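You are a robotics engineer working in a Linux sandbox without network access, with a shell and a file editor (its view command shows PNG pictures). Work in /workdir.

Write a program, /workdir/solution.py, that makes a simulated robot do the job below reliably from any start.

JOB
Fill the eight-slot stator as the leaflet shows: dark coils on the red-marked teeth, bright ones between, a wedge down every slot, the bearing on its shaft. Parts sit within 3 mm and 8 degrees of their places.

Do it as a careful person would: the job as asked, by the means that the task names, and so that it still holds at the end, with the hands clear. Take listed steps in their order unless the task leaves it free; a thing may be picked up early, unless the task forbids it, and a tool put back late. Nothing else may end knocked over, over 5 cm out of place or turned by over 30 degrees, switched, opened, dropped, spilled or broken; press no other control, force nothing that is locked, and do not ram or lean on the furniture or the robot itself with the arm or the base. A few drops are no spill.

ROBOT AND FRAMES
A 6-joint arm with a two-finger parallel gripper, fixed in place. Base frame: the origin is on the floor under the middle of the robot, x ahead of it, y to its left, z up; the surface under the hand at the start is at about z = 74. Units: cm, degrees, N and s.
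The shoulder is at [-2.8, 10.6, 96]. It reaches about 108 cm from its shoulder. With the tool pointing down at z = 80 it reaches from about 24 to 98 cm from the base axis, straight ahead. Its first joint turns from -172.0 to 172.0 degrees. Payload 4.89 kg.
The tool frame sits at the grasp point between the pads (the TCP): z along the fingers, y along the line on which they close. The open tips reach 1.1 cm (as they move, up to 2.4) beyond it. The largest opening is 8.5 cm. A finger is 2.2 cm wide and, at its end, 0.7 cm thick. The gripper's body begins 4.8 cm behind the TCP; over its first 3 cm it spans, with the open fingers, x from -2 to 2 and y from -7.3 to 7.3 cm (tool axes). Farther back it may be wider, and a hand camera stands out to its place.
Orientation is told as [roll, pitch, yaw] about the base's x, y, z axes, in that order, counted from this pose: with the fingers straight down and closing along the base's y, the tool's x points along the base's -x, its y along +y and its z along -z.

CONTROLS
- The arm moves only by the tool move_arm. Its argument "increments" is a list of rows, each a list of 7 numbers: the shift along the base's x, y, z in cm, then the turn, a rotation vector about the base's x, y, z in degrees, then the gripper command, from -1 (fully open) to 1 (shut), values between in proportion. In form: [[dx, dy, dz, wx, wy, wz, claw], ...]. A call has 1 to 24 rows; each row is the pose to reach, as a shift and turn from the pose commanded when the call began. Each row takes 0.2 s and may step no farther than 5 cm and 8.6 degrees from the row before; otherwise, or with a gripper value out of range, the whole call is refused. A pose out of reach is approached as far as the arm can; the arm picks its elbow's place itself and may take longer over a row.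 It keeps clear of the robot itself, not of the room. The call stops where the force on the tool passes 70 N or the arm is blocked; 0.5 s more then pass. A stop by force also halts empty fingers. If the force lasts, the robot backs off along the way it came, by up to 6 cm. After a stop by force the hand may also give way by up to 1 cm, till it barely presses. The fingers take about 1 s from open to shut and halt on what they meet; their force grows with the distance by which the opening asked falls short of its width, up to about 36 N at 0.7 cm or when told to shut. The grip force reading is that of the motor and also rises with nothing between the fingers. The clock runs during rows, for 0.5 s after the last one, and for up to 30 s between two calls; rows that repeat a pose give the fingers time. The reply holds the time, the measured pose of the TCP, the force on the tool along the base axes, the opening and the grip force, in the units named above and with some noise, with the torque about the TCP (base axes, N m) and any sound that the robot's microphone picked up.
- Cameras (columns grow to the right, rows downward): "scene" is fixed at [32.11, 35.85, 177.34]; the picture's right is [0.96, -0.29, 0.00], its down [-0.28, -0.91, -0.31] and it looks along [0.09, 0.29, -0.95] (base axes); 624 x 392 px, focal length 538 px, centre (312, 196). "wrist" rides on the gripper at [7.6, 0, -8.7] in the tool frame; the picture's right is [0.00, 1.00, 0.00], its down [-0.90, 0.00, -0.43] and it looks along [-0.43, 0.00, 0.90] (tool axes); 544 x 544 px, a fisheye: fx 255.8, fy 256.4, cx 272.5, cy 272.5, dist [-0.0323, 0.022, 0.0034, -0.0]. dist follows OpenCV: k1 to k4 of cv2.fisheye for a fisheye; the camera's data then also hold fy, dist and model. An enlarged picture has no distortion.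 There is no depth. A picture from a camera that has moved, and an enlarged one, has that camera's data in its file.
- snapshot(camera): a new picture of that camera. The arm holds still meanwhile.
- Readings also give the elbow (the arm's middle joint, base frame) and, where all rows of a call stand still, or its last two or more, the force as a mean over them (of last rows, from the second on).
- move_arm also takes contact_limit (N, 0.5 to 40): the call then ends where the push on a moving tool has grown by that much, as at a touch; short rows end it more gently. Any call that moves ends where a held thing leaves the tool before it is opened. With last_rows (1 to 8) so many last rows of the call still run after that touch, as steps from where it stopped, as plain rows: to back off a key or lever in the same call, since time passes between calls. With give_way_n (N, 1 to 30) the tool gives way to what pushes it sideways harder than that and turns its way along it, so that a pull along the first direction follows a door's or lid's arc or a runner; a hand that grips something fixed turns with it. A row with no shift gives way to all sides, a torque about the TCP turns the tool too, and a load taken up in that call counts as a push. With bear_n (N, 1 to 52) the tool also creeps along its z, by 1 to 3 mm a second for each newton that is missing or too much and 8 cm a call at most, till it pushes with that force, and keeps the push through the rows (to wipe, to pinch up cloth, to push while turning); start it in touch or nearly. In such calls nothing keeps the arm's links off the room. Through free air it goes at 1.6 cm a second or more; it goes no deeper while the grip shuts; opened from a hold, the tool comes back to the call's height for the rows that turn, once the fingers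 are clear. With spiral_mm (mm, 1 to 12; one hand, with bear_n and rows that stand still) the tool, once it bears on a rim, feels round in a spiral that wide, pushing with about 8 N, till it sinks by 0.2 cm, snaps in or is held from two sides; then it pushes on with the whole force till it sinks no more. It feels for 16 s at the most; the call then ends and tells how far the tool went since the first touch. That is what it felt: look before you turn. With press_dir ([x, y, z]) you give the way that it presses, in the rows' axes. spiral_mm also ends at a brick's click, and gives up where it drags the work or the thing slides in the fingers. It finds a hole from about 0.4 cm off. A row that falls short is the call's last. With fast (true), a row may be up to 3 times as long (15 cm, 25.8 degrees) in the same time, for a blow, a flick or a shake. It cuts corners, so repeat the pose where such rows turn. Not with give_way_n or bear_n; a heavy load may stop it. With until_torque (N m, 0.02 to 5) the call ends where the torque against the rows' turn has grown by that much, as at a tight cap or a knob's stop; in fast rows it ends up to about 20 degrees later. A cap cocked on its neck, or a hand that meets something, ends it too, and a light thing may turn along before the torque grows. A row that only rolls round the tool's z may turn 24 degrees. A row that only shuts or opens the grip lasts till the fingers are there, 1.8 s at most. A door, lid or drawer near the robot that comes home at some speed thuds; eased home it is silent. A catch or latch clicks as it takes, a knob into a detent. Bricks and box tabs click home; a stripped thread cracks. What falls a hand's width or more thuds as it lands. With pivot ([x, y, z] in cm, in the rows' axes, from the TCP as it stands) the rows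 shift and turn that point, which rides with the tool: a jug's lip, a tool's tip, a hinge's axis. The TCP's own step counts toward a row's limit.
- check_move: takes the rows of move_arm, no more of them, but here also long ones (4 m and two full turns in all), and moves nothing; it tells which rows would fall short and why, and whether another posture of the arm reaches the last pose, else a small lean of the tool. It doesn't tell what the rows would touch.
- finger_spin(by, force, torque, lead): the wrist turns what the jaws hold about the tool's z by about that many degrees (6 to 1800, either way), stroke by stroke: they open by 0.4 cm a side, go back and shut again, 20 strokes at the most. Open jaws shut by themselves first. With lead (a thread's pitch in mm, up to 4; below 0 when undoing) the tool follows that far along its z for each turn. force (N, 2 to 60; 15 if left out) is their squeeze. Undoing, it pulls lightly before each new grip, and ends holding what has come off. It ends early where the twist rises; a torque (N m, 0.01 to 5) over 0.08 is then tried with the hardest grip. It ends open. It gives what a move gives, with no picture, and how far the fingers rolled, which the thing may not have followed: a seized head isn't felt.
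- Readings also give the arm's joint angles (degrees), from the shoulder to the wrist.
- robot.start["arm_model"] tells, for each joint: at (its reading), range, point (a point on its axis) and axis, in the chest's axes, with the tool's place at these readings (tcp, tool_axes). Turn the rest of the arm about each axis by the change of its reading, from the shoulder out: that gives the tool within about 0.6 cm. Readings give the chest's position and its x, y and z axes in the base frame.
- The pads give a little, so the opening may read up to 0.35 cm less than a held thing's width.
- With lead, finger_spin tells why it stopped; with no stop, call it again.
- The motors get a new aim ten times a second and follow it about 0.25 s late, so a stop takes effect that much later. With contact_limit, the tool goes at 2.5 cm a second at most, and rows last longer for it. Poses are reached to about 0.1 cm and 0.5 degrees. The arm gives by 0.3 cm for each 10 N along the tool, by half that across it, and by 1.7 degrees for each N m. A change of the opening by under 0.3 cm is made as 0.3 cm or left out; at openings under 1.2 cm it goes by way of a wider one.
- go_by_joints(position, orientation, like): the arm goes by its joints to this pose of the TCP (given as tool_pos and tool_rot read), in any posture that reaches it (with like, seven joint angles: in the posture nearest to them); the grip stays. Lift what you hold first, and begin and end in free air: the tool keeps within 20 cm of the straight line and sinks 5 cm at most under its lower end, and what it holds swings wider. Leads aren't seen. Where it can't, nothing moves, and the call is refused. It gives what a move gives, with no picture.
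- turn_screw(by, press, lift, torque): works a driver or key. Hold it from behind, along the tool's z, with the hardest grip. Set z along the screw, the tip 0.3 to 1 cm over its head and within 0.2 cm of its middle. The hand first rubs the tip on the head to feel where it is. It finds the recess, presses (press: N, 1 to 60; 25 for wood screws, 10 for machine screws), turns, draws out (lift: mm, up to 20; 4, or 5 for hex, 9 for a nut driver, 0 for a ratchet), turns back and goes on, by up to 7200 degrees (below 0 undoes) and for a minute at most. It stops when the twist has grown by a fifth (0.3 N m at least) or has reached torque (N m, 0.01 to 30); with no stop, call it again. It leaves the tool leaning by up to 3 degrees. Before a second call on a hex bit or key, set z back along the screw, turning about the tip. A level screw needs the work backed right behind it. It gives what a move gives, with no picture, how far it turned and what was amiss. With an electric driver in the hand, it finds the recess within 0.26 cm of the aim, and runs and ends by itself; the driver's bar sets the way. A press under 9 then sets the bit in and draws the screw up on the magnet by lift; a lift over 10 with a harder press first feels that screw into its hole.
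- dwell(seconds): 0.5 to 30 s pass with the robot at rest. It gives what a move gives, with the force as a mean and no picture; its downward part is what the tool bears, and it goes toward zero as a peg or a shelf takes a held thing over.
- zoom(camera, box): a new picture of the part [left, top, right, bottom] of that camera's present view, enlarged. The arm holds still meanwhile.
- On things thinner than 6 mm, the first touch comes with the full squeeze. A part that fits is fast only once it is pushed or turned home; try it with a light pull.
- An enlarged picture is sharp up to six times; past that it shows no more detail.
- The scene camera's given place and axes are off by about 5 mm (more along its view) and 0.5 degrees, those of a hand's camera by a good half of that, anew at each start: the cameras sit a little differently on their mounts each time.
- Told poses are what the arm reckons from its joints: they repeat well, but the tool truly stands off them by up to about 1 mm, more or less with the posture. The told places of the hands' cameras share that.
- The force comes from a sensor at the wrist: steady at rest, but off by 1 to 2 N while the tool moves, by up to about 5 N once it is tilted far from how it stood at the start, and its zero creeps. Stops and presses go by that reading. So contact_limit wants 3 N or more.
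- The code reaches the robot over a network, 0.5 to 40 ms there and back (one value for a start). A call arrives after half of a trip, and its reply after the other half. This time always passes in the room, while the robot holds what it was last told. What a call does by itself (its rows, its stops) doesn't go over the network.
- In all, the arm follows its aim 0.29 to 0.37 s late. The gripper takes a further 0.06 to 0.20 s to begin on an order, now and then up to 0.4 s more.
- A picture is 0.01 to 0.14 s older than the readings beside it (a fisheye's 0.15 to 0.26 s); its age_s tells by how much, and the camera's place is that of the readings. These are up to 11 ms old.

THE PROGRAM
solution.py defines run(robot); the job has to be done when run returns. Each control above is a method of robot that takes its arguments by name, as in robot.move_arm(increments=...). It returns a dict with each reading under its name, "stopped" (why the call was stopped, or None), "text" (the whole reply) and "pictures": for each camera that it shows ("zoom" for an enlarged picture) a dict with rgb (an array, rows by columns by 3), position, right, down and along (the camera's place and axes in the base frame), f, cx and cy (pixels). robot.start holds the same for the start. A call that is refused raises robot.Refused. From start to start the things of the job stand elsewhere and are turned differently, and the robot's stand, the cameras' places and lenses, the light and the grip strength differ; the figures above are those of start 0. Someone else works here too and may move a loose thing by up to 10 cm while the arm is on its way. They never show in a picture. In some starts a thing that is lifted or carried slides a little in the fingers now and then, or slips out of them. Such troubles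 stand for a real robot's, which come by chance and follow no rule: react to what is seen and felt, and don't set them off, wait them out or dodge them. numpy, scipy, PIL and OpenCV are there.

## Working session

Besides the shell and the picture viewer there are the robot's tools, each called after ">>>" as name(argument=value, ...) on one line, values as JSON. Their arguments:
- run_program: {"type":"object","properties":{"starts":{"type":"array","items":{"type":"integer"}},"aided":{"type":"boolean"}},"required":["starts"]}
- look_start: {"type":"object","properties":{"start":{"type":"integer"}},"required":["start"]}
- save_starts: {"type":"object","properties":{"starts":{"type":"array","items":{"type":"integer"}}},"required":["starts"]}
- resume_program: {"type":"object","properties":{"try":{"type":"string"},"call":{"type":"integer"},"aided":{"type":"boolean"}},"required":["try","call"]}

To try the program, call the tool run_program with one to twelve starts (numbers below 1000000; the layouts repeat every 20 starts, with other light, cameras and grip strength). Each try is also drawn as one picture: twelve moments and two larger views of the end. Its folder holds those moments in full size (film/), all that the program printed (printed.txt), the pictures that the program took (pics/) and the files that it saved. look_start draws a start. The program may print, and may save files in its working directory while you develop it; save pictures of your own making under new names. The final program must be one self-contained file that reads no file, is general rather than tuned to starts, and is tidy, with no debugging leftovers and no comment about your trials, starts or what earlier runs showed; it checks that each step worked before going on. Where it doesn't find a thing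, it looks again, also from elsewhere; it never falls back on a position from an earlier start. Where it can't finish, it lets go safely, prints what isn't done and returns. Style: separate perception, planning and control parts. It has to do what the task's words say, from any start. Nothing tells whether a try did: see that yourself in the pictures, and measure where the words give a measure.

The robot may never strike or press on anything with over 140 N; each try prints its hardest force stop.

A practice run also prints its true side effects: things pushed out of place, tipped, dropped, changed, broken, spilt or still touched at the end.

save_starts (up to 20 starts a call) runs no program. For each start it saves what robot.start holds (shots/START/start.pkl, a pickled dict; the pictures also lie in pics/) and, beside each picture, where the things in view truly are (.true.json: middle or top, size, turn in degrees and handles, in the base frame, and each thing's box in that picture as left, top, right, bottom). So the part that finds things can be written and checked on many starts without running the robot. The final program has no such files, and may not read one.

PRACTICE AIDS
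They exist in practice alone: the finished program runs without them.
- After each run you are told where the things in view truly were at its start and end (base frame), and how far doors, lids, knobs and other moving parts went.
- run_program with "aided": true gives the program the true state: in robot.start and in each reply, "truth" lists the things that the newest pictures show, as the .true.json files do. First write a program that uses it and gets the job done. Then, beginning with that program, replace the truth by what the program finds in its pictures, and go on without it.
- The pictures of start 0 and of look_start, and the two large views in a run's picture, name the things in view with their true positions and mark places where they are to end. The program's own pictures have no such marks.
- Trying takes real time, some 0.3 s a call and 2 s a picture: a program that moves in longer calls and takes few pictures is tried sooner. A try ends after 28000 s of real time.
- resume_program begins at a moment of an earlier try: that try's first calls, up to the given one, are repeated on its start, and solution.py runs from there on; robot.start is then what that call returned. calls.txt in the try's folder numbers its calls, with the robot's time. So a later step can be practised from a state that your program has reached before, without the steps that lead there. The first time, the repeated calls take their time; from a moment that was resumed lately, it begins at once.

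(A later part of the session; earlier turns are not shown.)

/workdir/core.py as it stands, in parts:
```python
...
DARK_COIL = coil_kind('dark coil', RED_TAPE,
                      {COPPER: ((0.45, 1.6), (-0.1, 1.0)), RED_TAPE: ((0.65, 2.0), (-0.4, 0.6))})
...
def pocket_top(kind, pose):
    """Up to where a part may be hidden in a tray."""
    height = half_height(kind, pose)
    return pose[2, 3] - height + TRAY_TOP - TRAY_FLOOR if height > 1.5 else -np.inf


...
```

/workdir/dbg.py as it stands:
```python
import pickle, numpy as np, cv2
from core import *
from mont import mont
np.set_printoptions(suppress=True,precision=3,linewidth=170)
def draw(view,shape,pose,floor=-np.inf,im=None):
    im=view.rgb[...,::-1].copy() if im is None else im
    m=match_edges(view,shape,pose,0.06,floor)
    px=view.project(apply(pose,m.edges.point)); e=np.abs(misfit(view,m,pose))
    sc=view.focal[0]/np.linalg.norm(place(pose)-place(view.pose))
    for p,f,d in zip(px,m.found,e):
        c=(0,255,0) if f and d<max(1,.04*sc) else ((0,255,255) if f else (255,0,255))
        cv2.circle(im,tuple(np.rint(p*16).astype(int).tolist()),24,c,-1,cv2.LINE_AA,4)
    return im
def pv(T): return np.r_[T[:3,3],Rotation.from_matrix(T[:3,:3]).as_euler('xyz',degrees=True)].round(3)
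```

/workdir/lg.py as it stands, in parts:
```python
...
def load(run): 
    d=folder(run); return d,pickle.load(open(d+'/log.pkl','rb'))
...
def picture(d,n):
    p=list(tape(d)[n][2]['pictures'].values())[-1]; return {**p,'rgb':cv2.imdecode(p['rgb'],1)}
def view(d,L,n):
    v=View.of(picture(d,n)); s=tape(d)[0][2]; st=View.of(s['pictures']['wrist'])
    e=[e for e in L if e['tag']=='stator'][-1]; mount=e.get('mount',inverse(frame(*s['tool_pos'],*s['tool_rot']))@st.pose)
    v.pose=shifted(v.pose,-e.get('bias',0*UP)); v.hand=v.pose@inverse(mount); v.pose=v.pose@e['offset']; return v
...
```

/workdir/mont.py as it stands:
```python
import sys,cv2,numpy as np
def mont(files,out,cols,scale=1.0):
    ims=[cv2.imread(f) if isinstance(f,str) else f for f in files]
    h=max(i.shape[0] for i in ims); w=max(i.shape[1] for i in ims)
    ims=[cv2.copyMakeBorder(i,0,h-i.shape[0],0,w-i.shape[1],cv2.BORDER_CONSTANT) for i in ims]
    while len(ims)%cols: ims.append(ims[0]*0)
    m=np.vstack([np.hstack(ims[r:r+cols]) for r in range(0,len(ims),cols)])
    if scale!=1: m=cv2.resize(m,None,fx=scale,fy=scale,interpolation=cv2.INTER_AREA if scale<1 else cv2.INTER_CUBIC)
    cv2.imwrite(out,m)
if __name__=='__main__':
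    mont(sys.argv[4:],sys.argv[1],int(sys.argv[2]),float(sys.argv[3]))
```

```bash
cd /workdir && sed -n 1,330p src/g_job.py
```

```text
# ======================================================================================
# The job
# ======================================================================================

class GiveUp(Exception):
    """The job cannot be finished."""


class Blocked(GiveUp):
    """The arm does not get to a pose."""


class Job:
    """Fills the seats in the leaflet's order and checks each one."""

    CALIBRATION = [(0, 0, 0), (0, 0, 100), (22, 0, 0), (0, -25, 0), (-22, 0, 0), (0, 0, -100)]
    HOME_TOLERANCE = 0.2

    def __init__(self, robot):
        self.hand = Hand(robot)
        self.eyes = Eyes(robot, self.hand)
        self.arm = Arm(robot.start)
        self.room = self.planner = None
        self.seats = {}
        self.refuted = []

    def do(self):
        self.find_stator()
        self.survey()
        for kinds in COILS, (*COILS, WEDGE), KINDS:
            self.complete(kinds)

    def complete(self, kinds):
        """Fills the seats of these kinds, until a look at them all finds none open."""
        for _ in range(4):
            for kind in kinds:
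                self.fill(kind)
            self.review(kinds)
            if not any(self.open_seats(kind) for kind in kinds):
                return
        raise GiveUp('the parts do not stay in their places')

    def open_seats(self, kind):
        filled = [seat.name for seat in self.room.seated] if self.room else []
        return [seat for seat in self.seats.values()
                if seat.kind is kind and seat.name not in filled]

    def known(self, kind):
        return [part for part in self.room.parts if part.kind is kind]

    def travel(self, goal, load=()):
        """Goes to a pose; if something is in the way, backs off and tries once higher up."""
        hand = self.hand
        for rise in (0, 8):
            start, gap = hand.aim, max(hand.gap, hand.opening)
            arrived = hand.reach(*self.planner.route(start, goal, gap, load, rise))
            distance, angle = separation(hand.pose, goal)
            if arrived and distance < 0.6 and angle < 2.0:
                return
            note('astray', distance=distance, angle=angle, goal=goal)
            hand.move(shifted(between(hand.pose, start, 3.0, 10.0)[0], 2 * UP), step=1.0)
        self.room.barred.append((goal, 6.0))
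        raise Blocked('the arm cannot get to where it has to be')

    def look_from(self, eyes, point, radius, yaw=None, load=()):
        """Close views of a point with the hand camera at each of the places `eyes`."""
        yaw = heading(self.room.bench[:, 0]) if yaw is None else yaw
        views = []
        for eye in eyes:
            self.travel(self.planner.vantage(eye, yaw, self.hand.opening), load)
            views.append(self.eyes.close(point, radius))
        return views

    # ---------------------------------------------------------------- the stator

    def set_scene(self, stator):
        outward = self.arm.bearing_of(stator)
        bench = frame(*(place(stator) - STATOR_HEIGHT * UP),
                      yaw=outward + (heading(stator[:, 0]) - outward + 45) % 90 - 45)
        self.room = Room(stator, bench)
        self.planner = Planner(self.arm, self.room, place(self.eyes.mount))

    def set_stator(self, stator):
        def roominess(seat):
            """Seats to the near left and right have most room, so they are kept for last."""
            return -abs(abs(wrap(heading(seat.outward) - heading(self.room.bench[:, 0]))) - 115)

        self.room.set_stator(stator)
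        seats = {seat.name: seat for seat in seats_of(stator)}
        order = self.seats or sorted(seats, key=lambda name: roominess(seats[name]))
        self.seats = {name: seats[name] for name in order}
        self.room.seated = [seats[seat.name] for seat in self.room.seated]

    def stator_sightings(self):
        """Rough poses of the stator, from the first pictures and then from other places."""
        yield spot_stator(self.eyes.first)
        for swing in (45, 70, 25):
            goal = frame(*self.arm.base[:2], TABLE_Z + 42, yaw=swing) @ frame(45)
            self.hand.reach(frame(*place(self.hand.aim)[:2], goal[2, 3],
                                  yaw=heading(self.hand.aim[:, 0])), goal)
            yield spot_stator([self.eyes.wide(), self.eyes.scene()])

    def find_stator(self):
        """Measures the stator and, on it, the hand camera's true place."""
        for rough in filter(None, self.stator_sightings()):
            near, views, fits = rough.pose, [], []
            for attitude in self.CALIBRATION:
                self.set_scene(near)
                self.travel(self.planner.calibration_pose(attitude))
                view = self.eyes.close(place(near), 7.5 if fits else 9.5)
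                found = fit_stator(view, place(near))
                if found:
                    views.append(view)
                    fits.append(found)
                    near = fits[0].pose
                elif not fits:
                    break
            if len(fits) >= 5:
                stator, offset, error = calibrate(views, fits)
                if error < 1.0:
                    self.eyes.offset = offset
                    self.eyes.align()
                    self.set_scene(shifted(stator, -self.eyes.bias))
                    self.set_stator(self.room.stator)
                    note('stator', pose=self.room.stator, offset=offset, bias=self.eyes.bias, mount=self.eyes.mount, error=error, s=[f.support for f in fits])
                    return
        raise GiveUp('the stator was not found')

    def stator_stays(self):
        """Whether the stator is about where it was; follows it if enough of it shows."""
        stator = self.room.stator
        view = self.eyes.close(place(stator), 7.5)
        found = follow_stator(view, stator)
        note('stays', seen=found.support, old=support(view, STATOR, stator, tolerance=0.1), off=inverse(stator) @ found.pose)
        if found.support > 0.35:
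            self.set_stator(found.pose)
            return True
        return support(view, STATOR, stator, tolerance=0.1) > 0.1

    def track_stator(self, load=()):
        """Measures the stator again from above, in case it has been pushed."""
        stator = self.room.stator
        for radius, within in ((7.5, 1.5), (19, 12), (7.5, 1.5)):
            view, = self.look_from([place(stator) + 21 * UP], place(stator), radius, load=load)
            found = refit_stator(view, stator, within)
            stator = stator if found is None else found
            if found is not None and within < 2:
                self.set_stator(stator)
                return view
        raise GiveUp('the stator is no longer seen')

    # ---------------------------------------------------------------- finding parts

    def overhead(self, centre, radius):
        """Two views from high over a place, the one from the robot's side first."""
        views = []
        for ahead in (-4, 10):
            pose = frame(*centre[:2], self.room.table + 30, yaw=heading(self.room.bench[:, 0]))
            pose = pose @ frame(ahead)
            while self.room.clearance(pose, MAX_GAP) < 2.5 and pose[2, 3] < self.room.table + 42:
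                pose = shifted(pose, UP)
            self.travel(self.planner.drawn_in(pose))
            views.append(self.eyes.close(centre, radius))
        return views

    def survey(self):
        """Finds the leaflet, the trays and the parts that stand ready."""
        room = self.room
        self.hand.opening = MAX_GAP
        self.travel(self.planner.drawn_in(room.bench @ frame(6, 0, 36)))
        leaflet = find_leaflet(self.eyes.wide(), place(room.bench))
        if leaflet:
            room.add_leaflet(*leaflet)
        parts = []
        for side in (-26, 0, 26):
            centre = apply(room.bench, (2, side, TRAY_FLOOR))
            views = self.overhead(centre, 17)
            for kind in filter(self.open_seats, KINDS):
                parts += find_parts(views, kind, kind.rests[:1], centre, 24, 10, 0.6)
        room.parts = [part for part in room.parts if part.pose[2, 2] < 0.95]
        parts = distinct(p for p in parts if self.is_new(p) and apart(p, self.refuted, 1.0))
        note('survey', leaflet=leaflet, parts=[(p.kind.name, p.pose, p.support) for p in parts])
        for kind in KINDS:
            room.parts += [part for part in parts if part.kind is kind][:self.lacking(kind)]
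        room.trays = []
        room.add_tray(self.known(DARK_COIL) + self.known(BRIGHT_COIL))
        room.add_tray(self.known(WEDGE))

    def lacking(self, kind):
        return max(0, len(self.open_seats(kind)) - len(self.known(kind)))

    def is_new(self, part, views=()):
        room = self.room
        return (room.may_hold(part) and apart(part, room.parts, 1.5)
                and apart(part, room.seated, 1.2)
                and not any(room.hides(part, place(view.pose)) for view in views))

    def lookouts(self, near):
        """Places to search, each with its size and two views of it; `near` comes first."""
        room = self.room
        if near is not None:
            centre = np.r_[near[:2], room.table + TRAY_FLOOR]
            yield centre, 13, self.overhead(centre, 13)
        for ahead, side in ((2, 0), (2, -26), (2, 26), (-18, -15), (-18, 15)):
            centre = apply(room.bench, (ahead, side, TRAY_FLOOR))
            yield centre, 17, self.overhead(centre, 17)
        for turn in (180, 90, -90, 0):
            outward = frame(*room.middle, yaw=heading(room.bench[:, 0]) + turn)
            centre = apply(outward, (5, 0, TRAY_FLOOR))
            eyes = [apply(outward, (16, side, 24)) for side in (-5, 5)]
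            yield centre, 7, self.look_from(eyes, centre, 9)

    def hints(self, kind, near):
        """What looks like a part: the clear cases at each lookout, the doubtful ones last."""
        given, doubtful = [], []
        for centre, radius, views in self.lookouts(near):
            levels = [(centre, 1.3 * radius)]
            if level_distance(centre, self.room.middle) < radius:
                levels += [(place(self.room.stator) + height * UP, half)
                           for height, half in ((0.6, 8), (SHAFT_TOP - 1.0, 2))]
            found = [hint for foot, half in levels for hint in
                     find_parts(views, kind, kind.rests + kind.jams, foot, half, 10, 0.35)]
            found = distinct(h for h in found if self.is_new(h, views) and apart(h, given, 1.0))
            note('search', hints=[(h.pose, h.support) for h in found])
            doubtful += found
            for hint in found:
                if hint.support > 0.65:
                    given.append(hint)
                    yield hint
        yield from distinct(h for h in doubtful if apart(h, given, 1.0))[:14]

    def search(self, kind, near=None):
        """Looks, however they lie, for the parts of a kind that are still lacking."""
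        if not self.lacking(kind):
            return
        self.hand.opening = MAX_GAP
        for hint in self.hints(kind, near):
            if self.is_new(hint):
                self.room.parts += filter(None, [self.examine(hint)])
            if not self.lacking(kind):
                return

    def examine(self, hint, yaw=None):
        """The part's exact pose from two close views, or None if it is not there."""
        point = place(hint.pose)
        yaw = heading(self.room.bench[:, 0]) if yaw is None else yaw
        over = frame(*point, yaw=yaw)
        radius = level_distance(point, self.room.middle)
        if radius < 11 and not self.room.is_on_stator(hint):
            over = frame(*point, yaw=heading(self.room.middle - point))
            over = over @ frame(-1.5 * np.clip(7.0 - radius, 0, 3))
        aside = min((apply(over, (-6, side, 19)) for side in (-7, 7)),
                    key=lambda eye: level_distance(eye, self.arm.base))
        views = self.look_from([aside, apply(over, (-7.6, 0, 16.5))], point, 4.5, yaw)
        part = measure_part(views[::-1], hint, lambda found: self.is_new(found, views))
        note('examine', kind=hint.kind.name, was=hint.pose, found=[(part.pose, part.support)] if part else [])
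        # On the stator, some of a part is hidden among the coils.
        sure = part and part.support > part.kind.sure - 0.1 * self.room.is_on_stator(part)
        return part if sure else None

    # ---------------------------------------------------------------- one kind of part

    def fill(self, kind):
        def urgency(part):
            """Parts astray come first, unless they had to be put off; then the nearest."""
            return (failures(part), not self.room.is_on_stator(part), part.pose[2, 2] ** 2 > 0.9,
                    level_distance(place(part.pose), self.arm.base))

        def failures(part):
            return sum(not apart(part, [other], 1.0) for other in put_off)

        put_off = []
        for _ in range(5 * len(self.open_seats(kind)) + 20):
            if not self.open_seats(kind):
                return
            if not self.known(kind):
                self.search(kind)
            if not self.known(kind):
                raise GiveUp(f'no further {kind.name} was found')
            part = min(self.known(kind), key=urgency)
            if failures(part) > 6:
                break
            self.room.forget(part)
            stuck = self.advance(part, self.open_seats(kind))
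            if stuck:
                if failures(stuck):
                    self.make_room(stuck, failures(stuck))
                put_off.append(stuck)
        if self.open_seats(kind):
            raise GiveUp(f'a {kind.name} would not go to its place')

    def make_room(self, part, failures):
        """Stands aside a neighbour that keeps the fingers from a part, or drags the part clear."""
        neighbour = failures % 2 and self.planner.hindrance(part)
        note('room', neighbour=neighbour and neighbour.pose)
        if neighbour:
            self.room.forget(neighbour)
            self.advance(neighbour, self.planner.table_seats(neighbour.kind))
            return
        self.room.forget(part)
        self.room.touched = []
        drag = self.planner.drag(part)
        note('drag', drag=drag)
        if drag is None:
            self.room.parts.append(part)
            return
        self.drag(*drag)
        self.search(part.kind, place(part.pose) + drag[1])

    def advance(self, hint, seats):
        """Brings a part a step nearer to one of the seats; gives it back if it stays put."""
        kind = hint.kind
        plan = self.planner.to_seats(grips_on(hint), seats)
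        self.hand.opening = plan.grip.gap if plan else 5.0
        part = self.examine(hint, heading(plan.grip.pose[:, 1]) - 90 if plan else None)
        if part is None:
            note('gone')
            self.refuted.append(hint)
            self.survey()
            self.search(kind, place(hint.pose))
            return None
        plan = self.planner.next_move(part, seats)
        if plan is None and self.room.touched:
            self.room.touched = []
            plan = self.planner.next_move(part, seats)
        note('plan', part=part.pose, plan=plan and (plan.grip.pose, plan.grip.axis, plan.hold, plan.seat.name, hand_at_seat(plan)))
        try:
            if plan is None or not self.pick(part, plan):
```

```bash
cd /workdir && sed -n 330,620p src/g_job.py
```

```text
            if plan is None or not self.pick(part, plan):
                self.room.parts.append(part)
                return part
            self.room.touched = []
            self.deliver(plan, part)
        except Slipped:
            note('lost')
            self.recover(kind, plan.seat.name)
        return None

    def deliver(self, plan, part):
        """Brings the held part to its seat or, failing that, puts it down."""
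        try:
            if plan.seat.name is None:
                self.put_down(plan)
                return
            if self.install(plan):
                return
        except Blocked:
            if self.hand.held_width is None:
                raise
        back = plan._replace(seat=table_seat(part.kind, part.pose), alike=np.eye(4))
        self.put_down(self.planner.to_table(plan) or back)
        if part.kind is WEDGE:
            self.complete(COILS)

    def recover(self, kind, seat_name):
        """Finds a part again that has slipped out of the fingers."""
        where, seat = place(self.hand.pose), self.seats.get(seat_name)
        self.hand.shift(4 * UP, step=1.5)
        if seat and level_distance(where, place(seat.pose)) < 4.5:
            out = self.inspect(seat)
            if out is not None and self.finish(seat, out):
                return
        self.search(kind, where)

    # ---------------------------------------------------------------- handling

    def pick(self, part, plan):
        hand, grasp, width = self.hand, plan.grip.pose, plan.grip.width
        ready, above = approach_to(grasp, plan.grip.hop)
        hand.opening = gap = plan.grip.gap
        try:
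            self.travel(ready)
        except Blocked:
            return False
        left = hand.feel(above, 0.5)
        if left > 0.1:
            left += plan.grip.hop
        elif lies_flat(part):
            # The tips have to slide on what the wedge lies on, and they grow longer as they shut.
            left = hand.feel(shifted(grasp, -0.6 * UP), 0.08) - 0.6
            hand.shift(((tip_length(width) - tip_length(gap)) * grasp[2, 2] - 0.1) * UP)
        else:
            left = hand.feel(grasp, 0.25)
        if left > 0.35:
            self.room.add_touch(hand.pose, gap)
            self.room.barred.append((grasp, 0.7))
        elif not hand.grip(width):
            hand.open(gap)
        note('grip', ok=hand.held_width is not None, left=left)
        if hand.aim[2, 3] < above[2, 3]:
            hand.move(above, step=hand.SLOW)
        hand.move(ready, step=2.0)
        return hand.held_width is not None

    def drag(self, pose, shift):
        """Sets the shut tips lightly on a part and draws it along."""
        hand = self.hand
        ready, above = approach_to(pose, SHORT_HOP)
        hand.opening = 0.0
        self.travel(ready)
        if hand.feel(above, 0.5) < 0.1:
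            hand.feel(shifted(pose, -0.8 * UP), 0.1)
            hand.shift(-0.12 * UP)
            hand.shift(shift, step=0.5, contact_limit=12.0)
        hand.move(*approach_to(hand.aim, SHORT_HOP)[::-1], step=1.0)

    def carry(self, plan):
        """Brings the part up to its seat; gives the plan for how it is held, and if in doubt."""
        kind = plan.seat.kind
        self.travel(shifted(hand_at_seat(plan), plan.seat.wait), load_of(plan))
        view = self.eyes.close(place(self.hand.pose @ plan.hold), 3.7)
        hold, slid = measure_hold(view, kind, plan.hold)
        note('held', kind=kind.name, hold=plan.hold, found=hold, slid=slid)
        if kind is not WEDGE or plan.grip.axis == 1:
            plan = plan._replace(hold=hold)
        return plan, slid and kind is WEDGE

    def put_down(self, plan):
        hand, width, seat = self.hand, plan.grip.width, plan.seat
        pose = hand_at_seat(self.carry(plan)[0])
        hand.move(shifted(pose, 2.0 * UP), step=1.0)
        hand.feel(shifted(pose, -0.6 * UP), 0.1)
        note('down')
        hand.open(width + SPARE)
        if seat.kind is WEDGE and plan.grip.axis == 1:
            # Shutting once more squares the wedge up, so that it stays standing.
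            hand.grip(width)
            hand.open(width + SPARE)
        hand.move(*approach_to(hand.aim, LONG_HOP)[::-1], step=1.0)
        self.room.parts.append(Part(seat.kind, seat.pose, 1.0))

    def install(self, plan):
        """Leads the held part into its seat, feeling for the opening; False if it stays held."""
        hand = self.hand
        for attempt, offset in enumerate(entry_offsets(plan.seat)):
            plan, unsure = self.carry(plan)
            if attempt == 2 or not self.stator_stays():
                view = self.track_stator(load_of(plan))
                plan = plan._replace(seat=self.seats[plan.seat.name])
                if not self.planner.can_bring(plan) or self.is_obstructed(plan.seat, view):
                    return False
                plan, unsure = self.carry(plan)
                self.stator_stays()
            if unsure and attempt:
                return False
            plan = plan._replace(seat=self.seats[plan.seat.name])
            seat, (depth, enough) = plan.seat, entry_depth(plan)
            home = shifted(hand_at_seat(plan), apply(frame(yaw=heading(seat.outward)), offset))
            hand.reach(shifted(home, (seat.mouth + 0.8) * seat.way), step=1.2)
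            hand.move(shifted(home, (seat.mouth + 0.2) * seat.way))
            stuck = hand.press(shifted(home, depth * seat.way), 6.0)
            out = (place(hand.pose) - place(home)) @ seat.way
            note('enter', out=out, ok=bool(out < enough or not stuck))
            if out < enough or not stuck:
                self.release(plan, out)
                return True
            hand.move(shifted(hand.aim, (seat.mouth + 0.8 - out) * seat.way), step=hand.SLOW)
        return False

    def is_obstructed(self, seat, view):
        """Whether a coil stands so far out that a wedge cannot pass it."""
        outs = (measure_seating([view], coil) for coil in self.room.seated if fences(seat, coil))
        return any(out is not None and out > 2 * self.HOME_TOLERANCE for out in outs)

    def release(self, plan, out):
        """Lets go of a part that has entered its seat, and sees it home."""
        hand, seat = self.hand, plan.seat
        hand.open(plan.grip.width + (SPARE if seat.way[2] else 0.6))
        hand.shift(3.2 * UP, step=1.0)
        if not self.finish(seat, out):
            self.search(seat.kind, place(seat.pose))

    def finish(self, seat, out):
        """Pushes a part home until both touch and sight say that it is; False if it is gone."""
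        for force in (5.0, 10.0, 18.0, 28.0):
            felt = out
            if seat.kind is not BEARING or out > self.HOME_TOLERANCE:
                felt = self.push_home(seat, out, force)
            out = felt
            if felt is None or seat.way[2]:
                seen = self.inspect(seat)
                if seen is None:
                    return False
                out = seen if felt is None or seen > felt + 0.3 else felt
            if out <= self.HOME_TOLERANCE:
                self.room.seated.append(seat)
                return True
            if seat.way[2] and force > 5 and out > 1.0:
                # It is cocked or beside its grooves, so it has to be taken out again.
                self.room.parts.append(Part(seat.kind, shifted(seat.pose, out * UP), 1.0))
                return True
        raise GiveUp(f'the {seat.kind.name} on {seat.name} does not go home')

    def push_home(self, seat, out, force):
        """Pushes with the shut tips, or grips the bearing; tells how far out it felt a stop."""
        hand, width = self.hand, 2 * BEARING_HALF[1]
        home = self.planner.pushing_pose(seat, hand.aim)
        start = shifted(home, max(out, 0.0) * seat.way)
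        if seat.kind is BEARING:
            hand.opening = width + SPARE
            self.hover(shifted(home, (seat.mouth + 1.5) * UP))
            hand.feel(start, 0.3)
            met = hand.grip(width) and hand.press(shifted(home, -1.2 * UP), force)
        else:
            hand.opening = 0.0
            start = shifted(start, 0.35 * seat.way)
            self.hover(shifted(start, 1.4 * UP))
            met = hand.feel(start, 0.35) < 0.2 and (
                out > 0.3 and hand.press(shifted(home, 0.3 * seat.way), force)
                or hand.press(shifted(home, -0.5 * seat.way), force, 0.12))
        felt = (place(hand.pose) - place(home)) @ seat.way
        note('felt', out=felt, met=bool(met))
        if seat.kind is BEARING:
            hand.open(width + SPARE)
        back = shifted(hand.aim, 0.6 * met * seat.way)
        hand.move(back, shifted(back, 4 * UP), step=1.0)
        return felt if met else None

    def draw_in(self, seat, out):
        """Draws home, by its top, a coil that a wedge keeps the finger tips from pushing."""
        for _ in range(3):
            if out is None or out <= self.HOME_TOLERANCE:
                return
            self.drag(self.planner.drawing_pose(seat, self.hand.aim), -(out + 0.15) * seat.way)
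            out = self.inspect(seat)
        if out is not None and out > 2 * self.HOME_TOLERANCE:
            raise GiveUp(f'the {seat.kind.name} on {seat.name} does not go home')

    def hover(self, pose):
        """Goes to a pose just over the work: straight if it is near, else by way of higher up."""
        distance, angle = separation(self.hand.aim, pose)
        if distance > 6 or angle > 20:
            self.hand.shift(3 * UP)
            self.travel(shifted(pose, 3 * UP))
        self.hand.reach(pose, step=1.5)

    # ---------------------------------------------------------------- checking

    def inspect(self, seat):
        """How far the part on a seat stands out, or None if two pairs of views show none there."""
        self.hand.opening = 6.0
        yaw = heading(self.hand.aim[:, 1]) - 90
        outward = seat.outward if seat.outward.any() else -frame(yaw=yaw)[:3, 0]
        over = frame(*place(seat.pose), yaw=heading(outward))
        for side in (2, -4):
            eyes = apply(over, [(0, -side, 19), (7, side, 19)])
            views = self.look_from(eyes, place(seat.pose) + 0.7 * seat.way, 4.5, yaw)
            out = measure_seating(views, seat)
            if out is not None:
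                return out
        return None

    def review(self, kinds):
        """Checks that the parts still sit home; a seat that a push does not mend is open again."""
        def home(out):
            return out is not None and out <= self.HOME_TOLERANCE

        self.hand.opening = MAX_GAP
        views = [self.track_stator()]
        top = place(self.room.stator)
        if WEDGE in kinds:
            views += self.look_from([top + self.room.bench[:3, :3] @ (-5, 5, 21)], top, 7.5)
        for seat in [seat for seat in self.seats.values() if seat.kind in kinds]:
            if home(measure_seating(views[:1] if seat.kind in COILS else views, seat)):
                continue
            out = self.inspect(seat)
            if self.room.is_fenced(seat):
                self.draw_in(seat, out)
            elif not home(out):
                self.room.seated = [s for s in self.room.seated if s.name != seat.name]
                if out is not None:
                    self.finish(seat, out)

    def withdraw(self):
        """Lets go of what is held, at a touch, and takes the hand away from the work."""
        hand = self.hand
        try:
            if hand.held_width:
                hand.feel(shifted(hand.aim, (self.room.table - hand.aim[2, 3]) * UP), 0.3)
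                hand.open(hand.held_width + SPARE)
        except Slipped:
            pass
        hand.shift(5 * UP, step=1.5)
        if self.room:
            hand.opening = MAX_GAP
            self.travel(self.planner.drawn_in(self.room.bench @ frame(-12, 0, 34)))


def run(robot):
    job = Job(robot)
    try:
        job.do()
    except (GiveUp, Slipped, robot.Refused) as reason:
        print(f'Stopped: {str(reason) or "a part slipped"}')
    try:
        job.withdraw()
    except (GiveUp, robot.Refused) as reason:
        print(f'The hand could not withdraw: {reason}')
    missing = [f'{kind.name} on {seat.name}' for kind in KINDS for seat in job.open_seats(kind)]
    if missing or not job.seats:
        print('Not done:', ', '.join(missing) or 'the whole job')
    else:
        print('The stator is filled.')
```

```bash
cd /workdir && python ev.py 029_start125 0 130 | cut -c1-220 | head -90; python -c "
from lg import *
ims=[]
for n in (30,38,72,76,263,267):
    try:
        im=cv2.resize(picture('029_start125',n)['rgb'][...,::-1],(420,420),interpolation=cv2.INTER_AREA); cv2.putText(im,str(n),(3,16),0,0.55,(0,255,0),2); ims.append(im)
    except Exception as e: print(n,e)
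mont(ims,'pics/a.png',3)
"
```

```text
12 stator {'pose': [[1.0, -0.03, 0.0, 58.01], [0.03, 1.0, 0.0, 22.05], [0.0, 0.0, 1.0, 83.32], [0.0, 0.0, 0.0, 1.0]], 'offset': [[1.0, 0.02, 0.02, 0.07], [-0.02, 1.0, -0.0, -0.19], [-0.02, 0.0, 1.0, 0.37], [0.0, 0.0, 0.0
26 survey 13
30 examine dark coil was [56.8 43.2 76.6 -0.1  0.   0.3] found [(array([56.5, 43.2, 77.4,  0.3, -0.1,  1.8]), np.float64(0.64))]
30 plan (array([56.5, 43.2, 79.3,  0.3,  0. ,  1.8]), 1, 'tooth 1', array([62.2, 22.2, 84.2,  0. ,  0.1,  1.7]))
34 grip {'ok': True, 'left': 0.0}
38 holdfit 0.79 0.8 [ 0.01  0.   -0.02 -0.    0.24 -0.01]
38 held [-0.01  0.14 -0.05 -0.41  0.68  0.63] False
39 stays [ 0.01 -0.11 -0.    0.   -0.   -0.03] 0.94783712861864
49 press {'against': 0.01, 'aside': 0.0, 'left': 0.09}
49 enter {'out': 1.54, 'ok': True}
61 press {'against': 0.3, 'aside': 0.0, 'left': 0.01}
67 press {'against': 6.51, 'aside': 0.0, 'left': 0.37}
67 felt {'out': -0.13, 'met': True}
72 seating tooth 1 [-0.04 -0.07 -0.17  1.35 -1.28 -0.31] 0.37
76 seating tooth 1 [ 0.1  -0.09 -0.05  0.66 -0.76 -0.67] 0.49
80 examine dark coil was [63.8 38.5 77.2  0.  -0.1  1.9] found [(array([63.5, 38.2, 77.2,  0.2,  0.2, -0.1]), np.float64(0.69))]
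80 plan (array([63.5, 38.2, 79.2,  0.2,  0. , -0.1]), 1, 'tooth 5', array([53.8, 21.8, 84.2,  0. , -0.2,  1.7]))
84 grip {'ok': True, 'left': 0.0}
88 holdfit 0.78 0.81 [-0.02  0.    0.03  0.06 -0.16 -0.  ]
88 held [ 0.02  0.14  0.12 -0.46 -0.07  0.55] False
89 stays [ 0.07  0.17  0.    0.   -0.   -0.01] 0.07830604583397667
91 refit [-0.06  0.04  0.    0.    0.   -0.34] 1.0
93 holdfit 0.78 0.79 [ 0.03 -0.   -0.04  0.03  0.31  0.05]
93 held [-0.05  0.01 -0.16  0.39 -0.61  0.44] False
94 stays [-0.05  0.32  0.    0.    0.    0.72] 0.11743273512543609
98 press {'against': 6.47, 'aside': 0.0, 'left': 1.3}
98 enter {'out': 2.81, 'ok': False}
101 holdfit 0.8 0.8 [ 0.   -0.   -0.01 -0.    0.09  0.02]
101 held [ 0.02 -0.   -0.03  0.11  0.16  0.24] False
102 stays [-0.    0.27 -0.    0.   -0.    1.02] 0.0972103272605517
104 refit [ 0.12 -0.03  0.   -0.    0.   -0.32] 0.9901013075970801
106 holdfit 0.81 0.81 [-0.   -0.    0.01 -0.01 -0.2   0.01]
106 held [ 0.01  0.   -0.01  0.02  0.2   0.18] False
107 stays [ 0.04  0.28  0.    0.   -0.    0.42] 0.08391899381675187
111 press {'against': 9.51, 'aside': 0.0, 'left': 1.41}
111 enter {'out': 2.91, 'ok': False}
114 holdfit 0.77 0.77 [-0.   -0.    0.   -0.01 -0.02  0.03]
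114 held [ 0.    0.   -0.    0.07  0.06  0.18] False
116 refit [-0.02  0.03  0.    0.    0.   -0.1 ] 1.0000000000000002
118 holdfit 0.78 0.78 [-0.    0.    0.    0.    0.01  0.01]
118 held [ 0.   -0.    0.    0.01  0.02  0.01] False
119 stays [-0.09  0.31 -0.    0.   -0.    0.36] 0.07219119796895665
123 press {'against': 6.79, 'aside': 0.0, 'left': 1.4}
123 enter {'out': 2.89, 'ok': False}
126 holdfit 0.79 0.79 [-0.   -0.    0.   -0.01 -0.11  0.  ]
126 held [-0.    0.    0.    0.02 -0.06  0.05] False
127 stays [ 0.05  0.16  0.    0.   -0.   -0.05] 0.04784591632372903
129 refit [-0.   -0.01  0.   -0.    0.    0.01] 0.9999999999999999
```

View /workdir/pics/a.png

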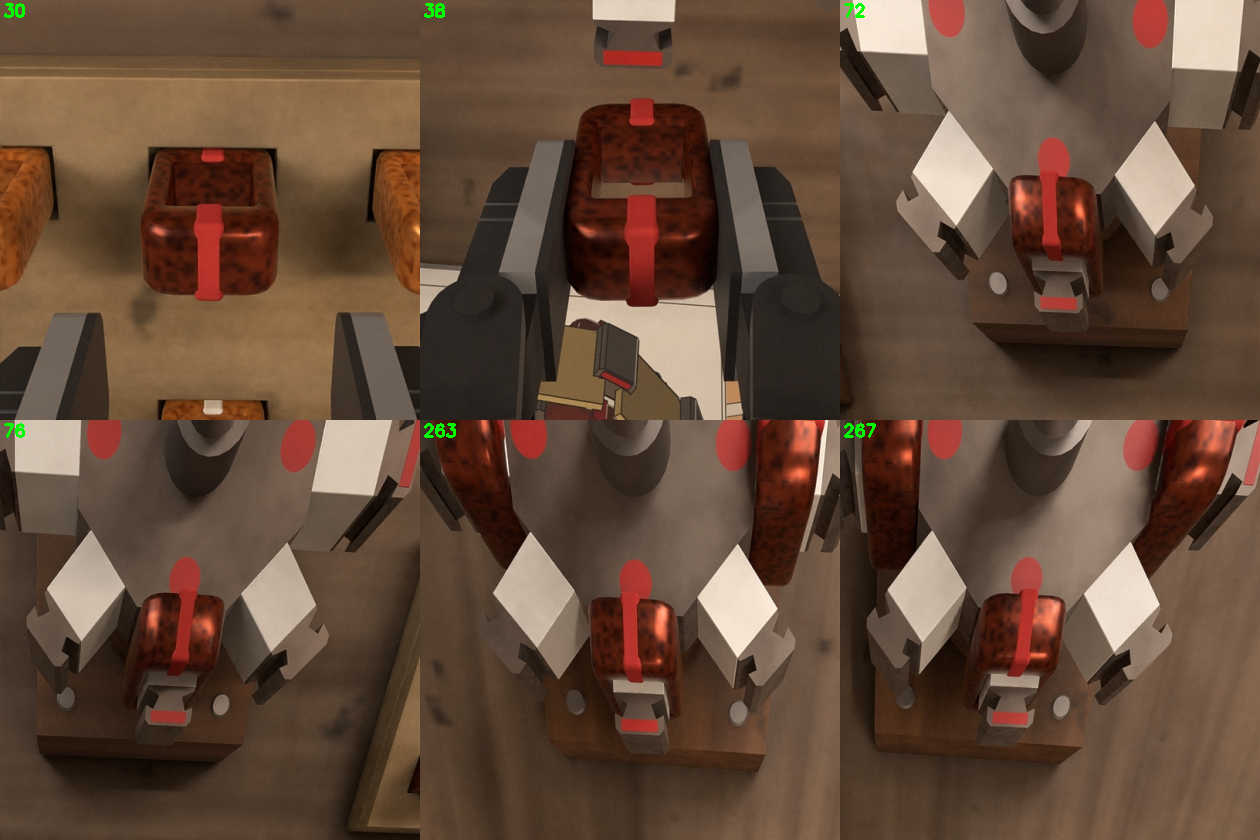

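```bash
cd /workdir && cat dbg.py; cat t41.py; cat ev.py; python - <<'E'
from lg import *
d,L=load('029_start125')
e=[e for e in L if e['tag']=='stator'][-1]
print(pv(e['pose']),pv(e['offset']),e['bias'],e['error'],e['s'])
E
ls runs/029_start125; head -c 1500 runs/029_start125/printed.txt
```

```text
import pickle, numpy as np, cv2
from core import *
from mont import mont
np.set_printoptions(suppress=True,precision=3,linewidth=170)
def draw(view,shape,pose,floor=-np.inf,im=None):
    im=view.rgb[...,::-1].copy() if im is None else im
    m=match_edges(view,shape,pose,0.06,floor)
    px=view.project(apply(pose,m.edges.point)); e=np.abs(misfit(view,m,pose))
    sc=view.focal[0]/np.linalg.norm(place(pose)-place(view.pose))
    for p,f,d in zip(px,m.found,e):
        c=(0,255,0) if f and d<max(1,.04*sc) else ((0,255,255) if f else (255,0,255))
        cv2.circle(im,tuple(np.rint(p*16).astype(int).tolist()),24,c,-1,cv2.LINE_AA,4)
    return im
def pv(T): return np.r_[T[:3,3],Rotation.from_matrix(T[:3,:3]).as_euler('xyz',degrees=True)].round(3)
from lg import *
import glob
rows=[]
for d in sorted(glob.glob('runs/02[0-4]_*')):
    if not os.path.exists(d+'/log.pkl'): continue
    try: d,L=load(d)
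    except Exception as ex: print(d,ex); continue
    for e in L:
        if e['tag']=='seating':
            o=e['off']; rows.append((d[5:],e['call'],e['kind'],e['seat'],e['s'],*untwist(o)))
for k in ('wedge','bearing','dark coil','bright coil'):
    s=np.array([r[4] for r in rows if r[2]==k]); print(k,len(s),np.percentile(s,[0,1,5,25,50]).round(2))
for r in rows:
    if r[2]=='wedge' and r[4]<0.72: print(r[:4],np.round(r[4:],2))
import sys
from lg import *
d,L=load(sys.argv[1]); a,b=int(sys.argv[2]),int(sys.argv[3])
for e in L:
    if not a<=e['call']<=b: continue
    t=e['tag']; c=e['call']
    if t=='seating': print(c,t,e['seat'],untwist(e['off']).round(2),round(e['s'],2))
    elif t=='examine': print(c,t,e['kind'],'was',pv(e['was']).round(1),'found',[(pv(p).round(1),round(s,2)) for p,s in e['found']])
    elif t=='plan': print(c,t,e['plan'] and (pv(e['plan'][0]).round(1),e['plan'][1],e['plan'][3],pv(e['plan'][4]).round(1)))
    elif t=='held': print(c,t,untwist(inverse(e['hold'])@e['found']).round(2),e['slid'])
    elif t=='holdfit': print(c,t,round(e['kept'][1],2),round(e['moved'][1],2),untwist(inverse(e['kept'][0])@e['moved'][0]).round(2))
    elif t in('stays','refit'): print(c,t,None if e['off'] is None else untwist(e['off']).round(2),e.get('seen',e.get('s')))
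    elif t=='search': print(c,t,[(pv(p).round(0).tolist(),round(s,2)) for p,s in e['hints']][:4])
    elif t=='event': print(c,t,(e['stopped'] or '')[:70],e['reply'].get('sound') or '')
    elif t=='survey': print(c,t,len(e['parts']))
    elif t=='drag': print(c,t,e['drag'] and (pv(e['drag'][0]).round(1),e['drag'][1]))
    else: print(c,t,{k:(np.round(v,2).tolist() if v is not None and not isinstance(v,(bool,np.bool_)) else v) for k,v in e.items() if k not in('tag','call','pics','truth','reply')})
[58.011 22.046 83.317  0.     0.     1.71 ] [ 0.069 -0.186  0.367  0.123  1.056 -1.287] [0.049 0.03  0.   ] 0.35146134889623076 [0.9124615995561767, 0.9544608742837498, 0.9142698590991666, 0.9105831982314666, 0.970758867164713, 0.9366251353870955]
calls.txt
film
film.png
log.pkl
pics
printed.txt
solution.py
tape.pkl
Stopped: no further dark coil was found
Not done: dark coil on tooth 3, dark coil on tooth 7, bright coil on tooth 2, bright coil on tooth 8, bright coil on tooth 4, bright coil on tooth 6, wedge on slot 1, wedge on slot 8, wedge on slot 2, wedge on slot 7, wedge on slot 5, wedge on slot 4, wedge on slot 3, wedge on slot 6, bearing on the shaft
real 1485 [(157, 'held'), (350, 'held'), (512, 'gone')]
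```

```bash
cd /workdir && cat > t48.py <<'E'
from lg import *
run=sys.argv[1]
d,L=load(run)
ims=[]
for e in L:
    if e['call'] not in map(int,sys.argv[2:]): continue
    if e['tag']=='examine' and e['found']:
        for n in e['pics'][-2:]:
            v=view(d,L,n); p=e['found'][0][0]; ims.append(draw(v,DARK_COIL.shape,p,pocket_top(DARK_COIL,p)))
    if e['tag']=='holdfit':
        v=view(d,L,e['pics'][-1]); ims.append(draw(v,DARK_COIL.shape,v.hand@e['kept'][0]))
    if e['tag']=='seating':
        for n in e['pics'][-2:]:
            v=view(d,L,n); p=e['at']@e['off']; ims.append(draw(v,DARK_COIL.shape,p,e['at'][2,3]+1.1))
print(len(ims),ims[0].shape)
mont([cv2.resize(i,(480,480),interpolation=cv2.INTER_AREA) for i in ims],'pics/a.png',3)
E
python t48.py 029_start125 30 38 72 93
```

```text
6 (544, 544, 3)
```

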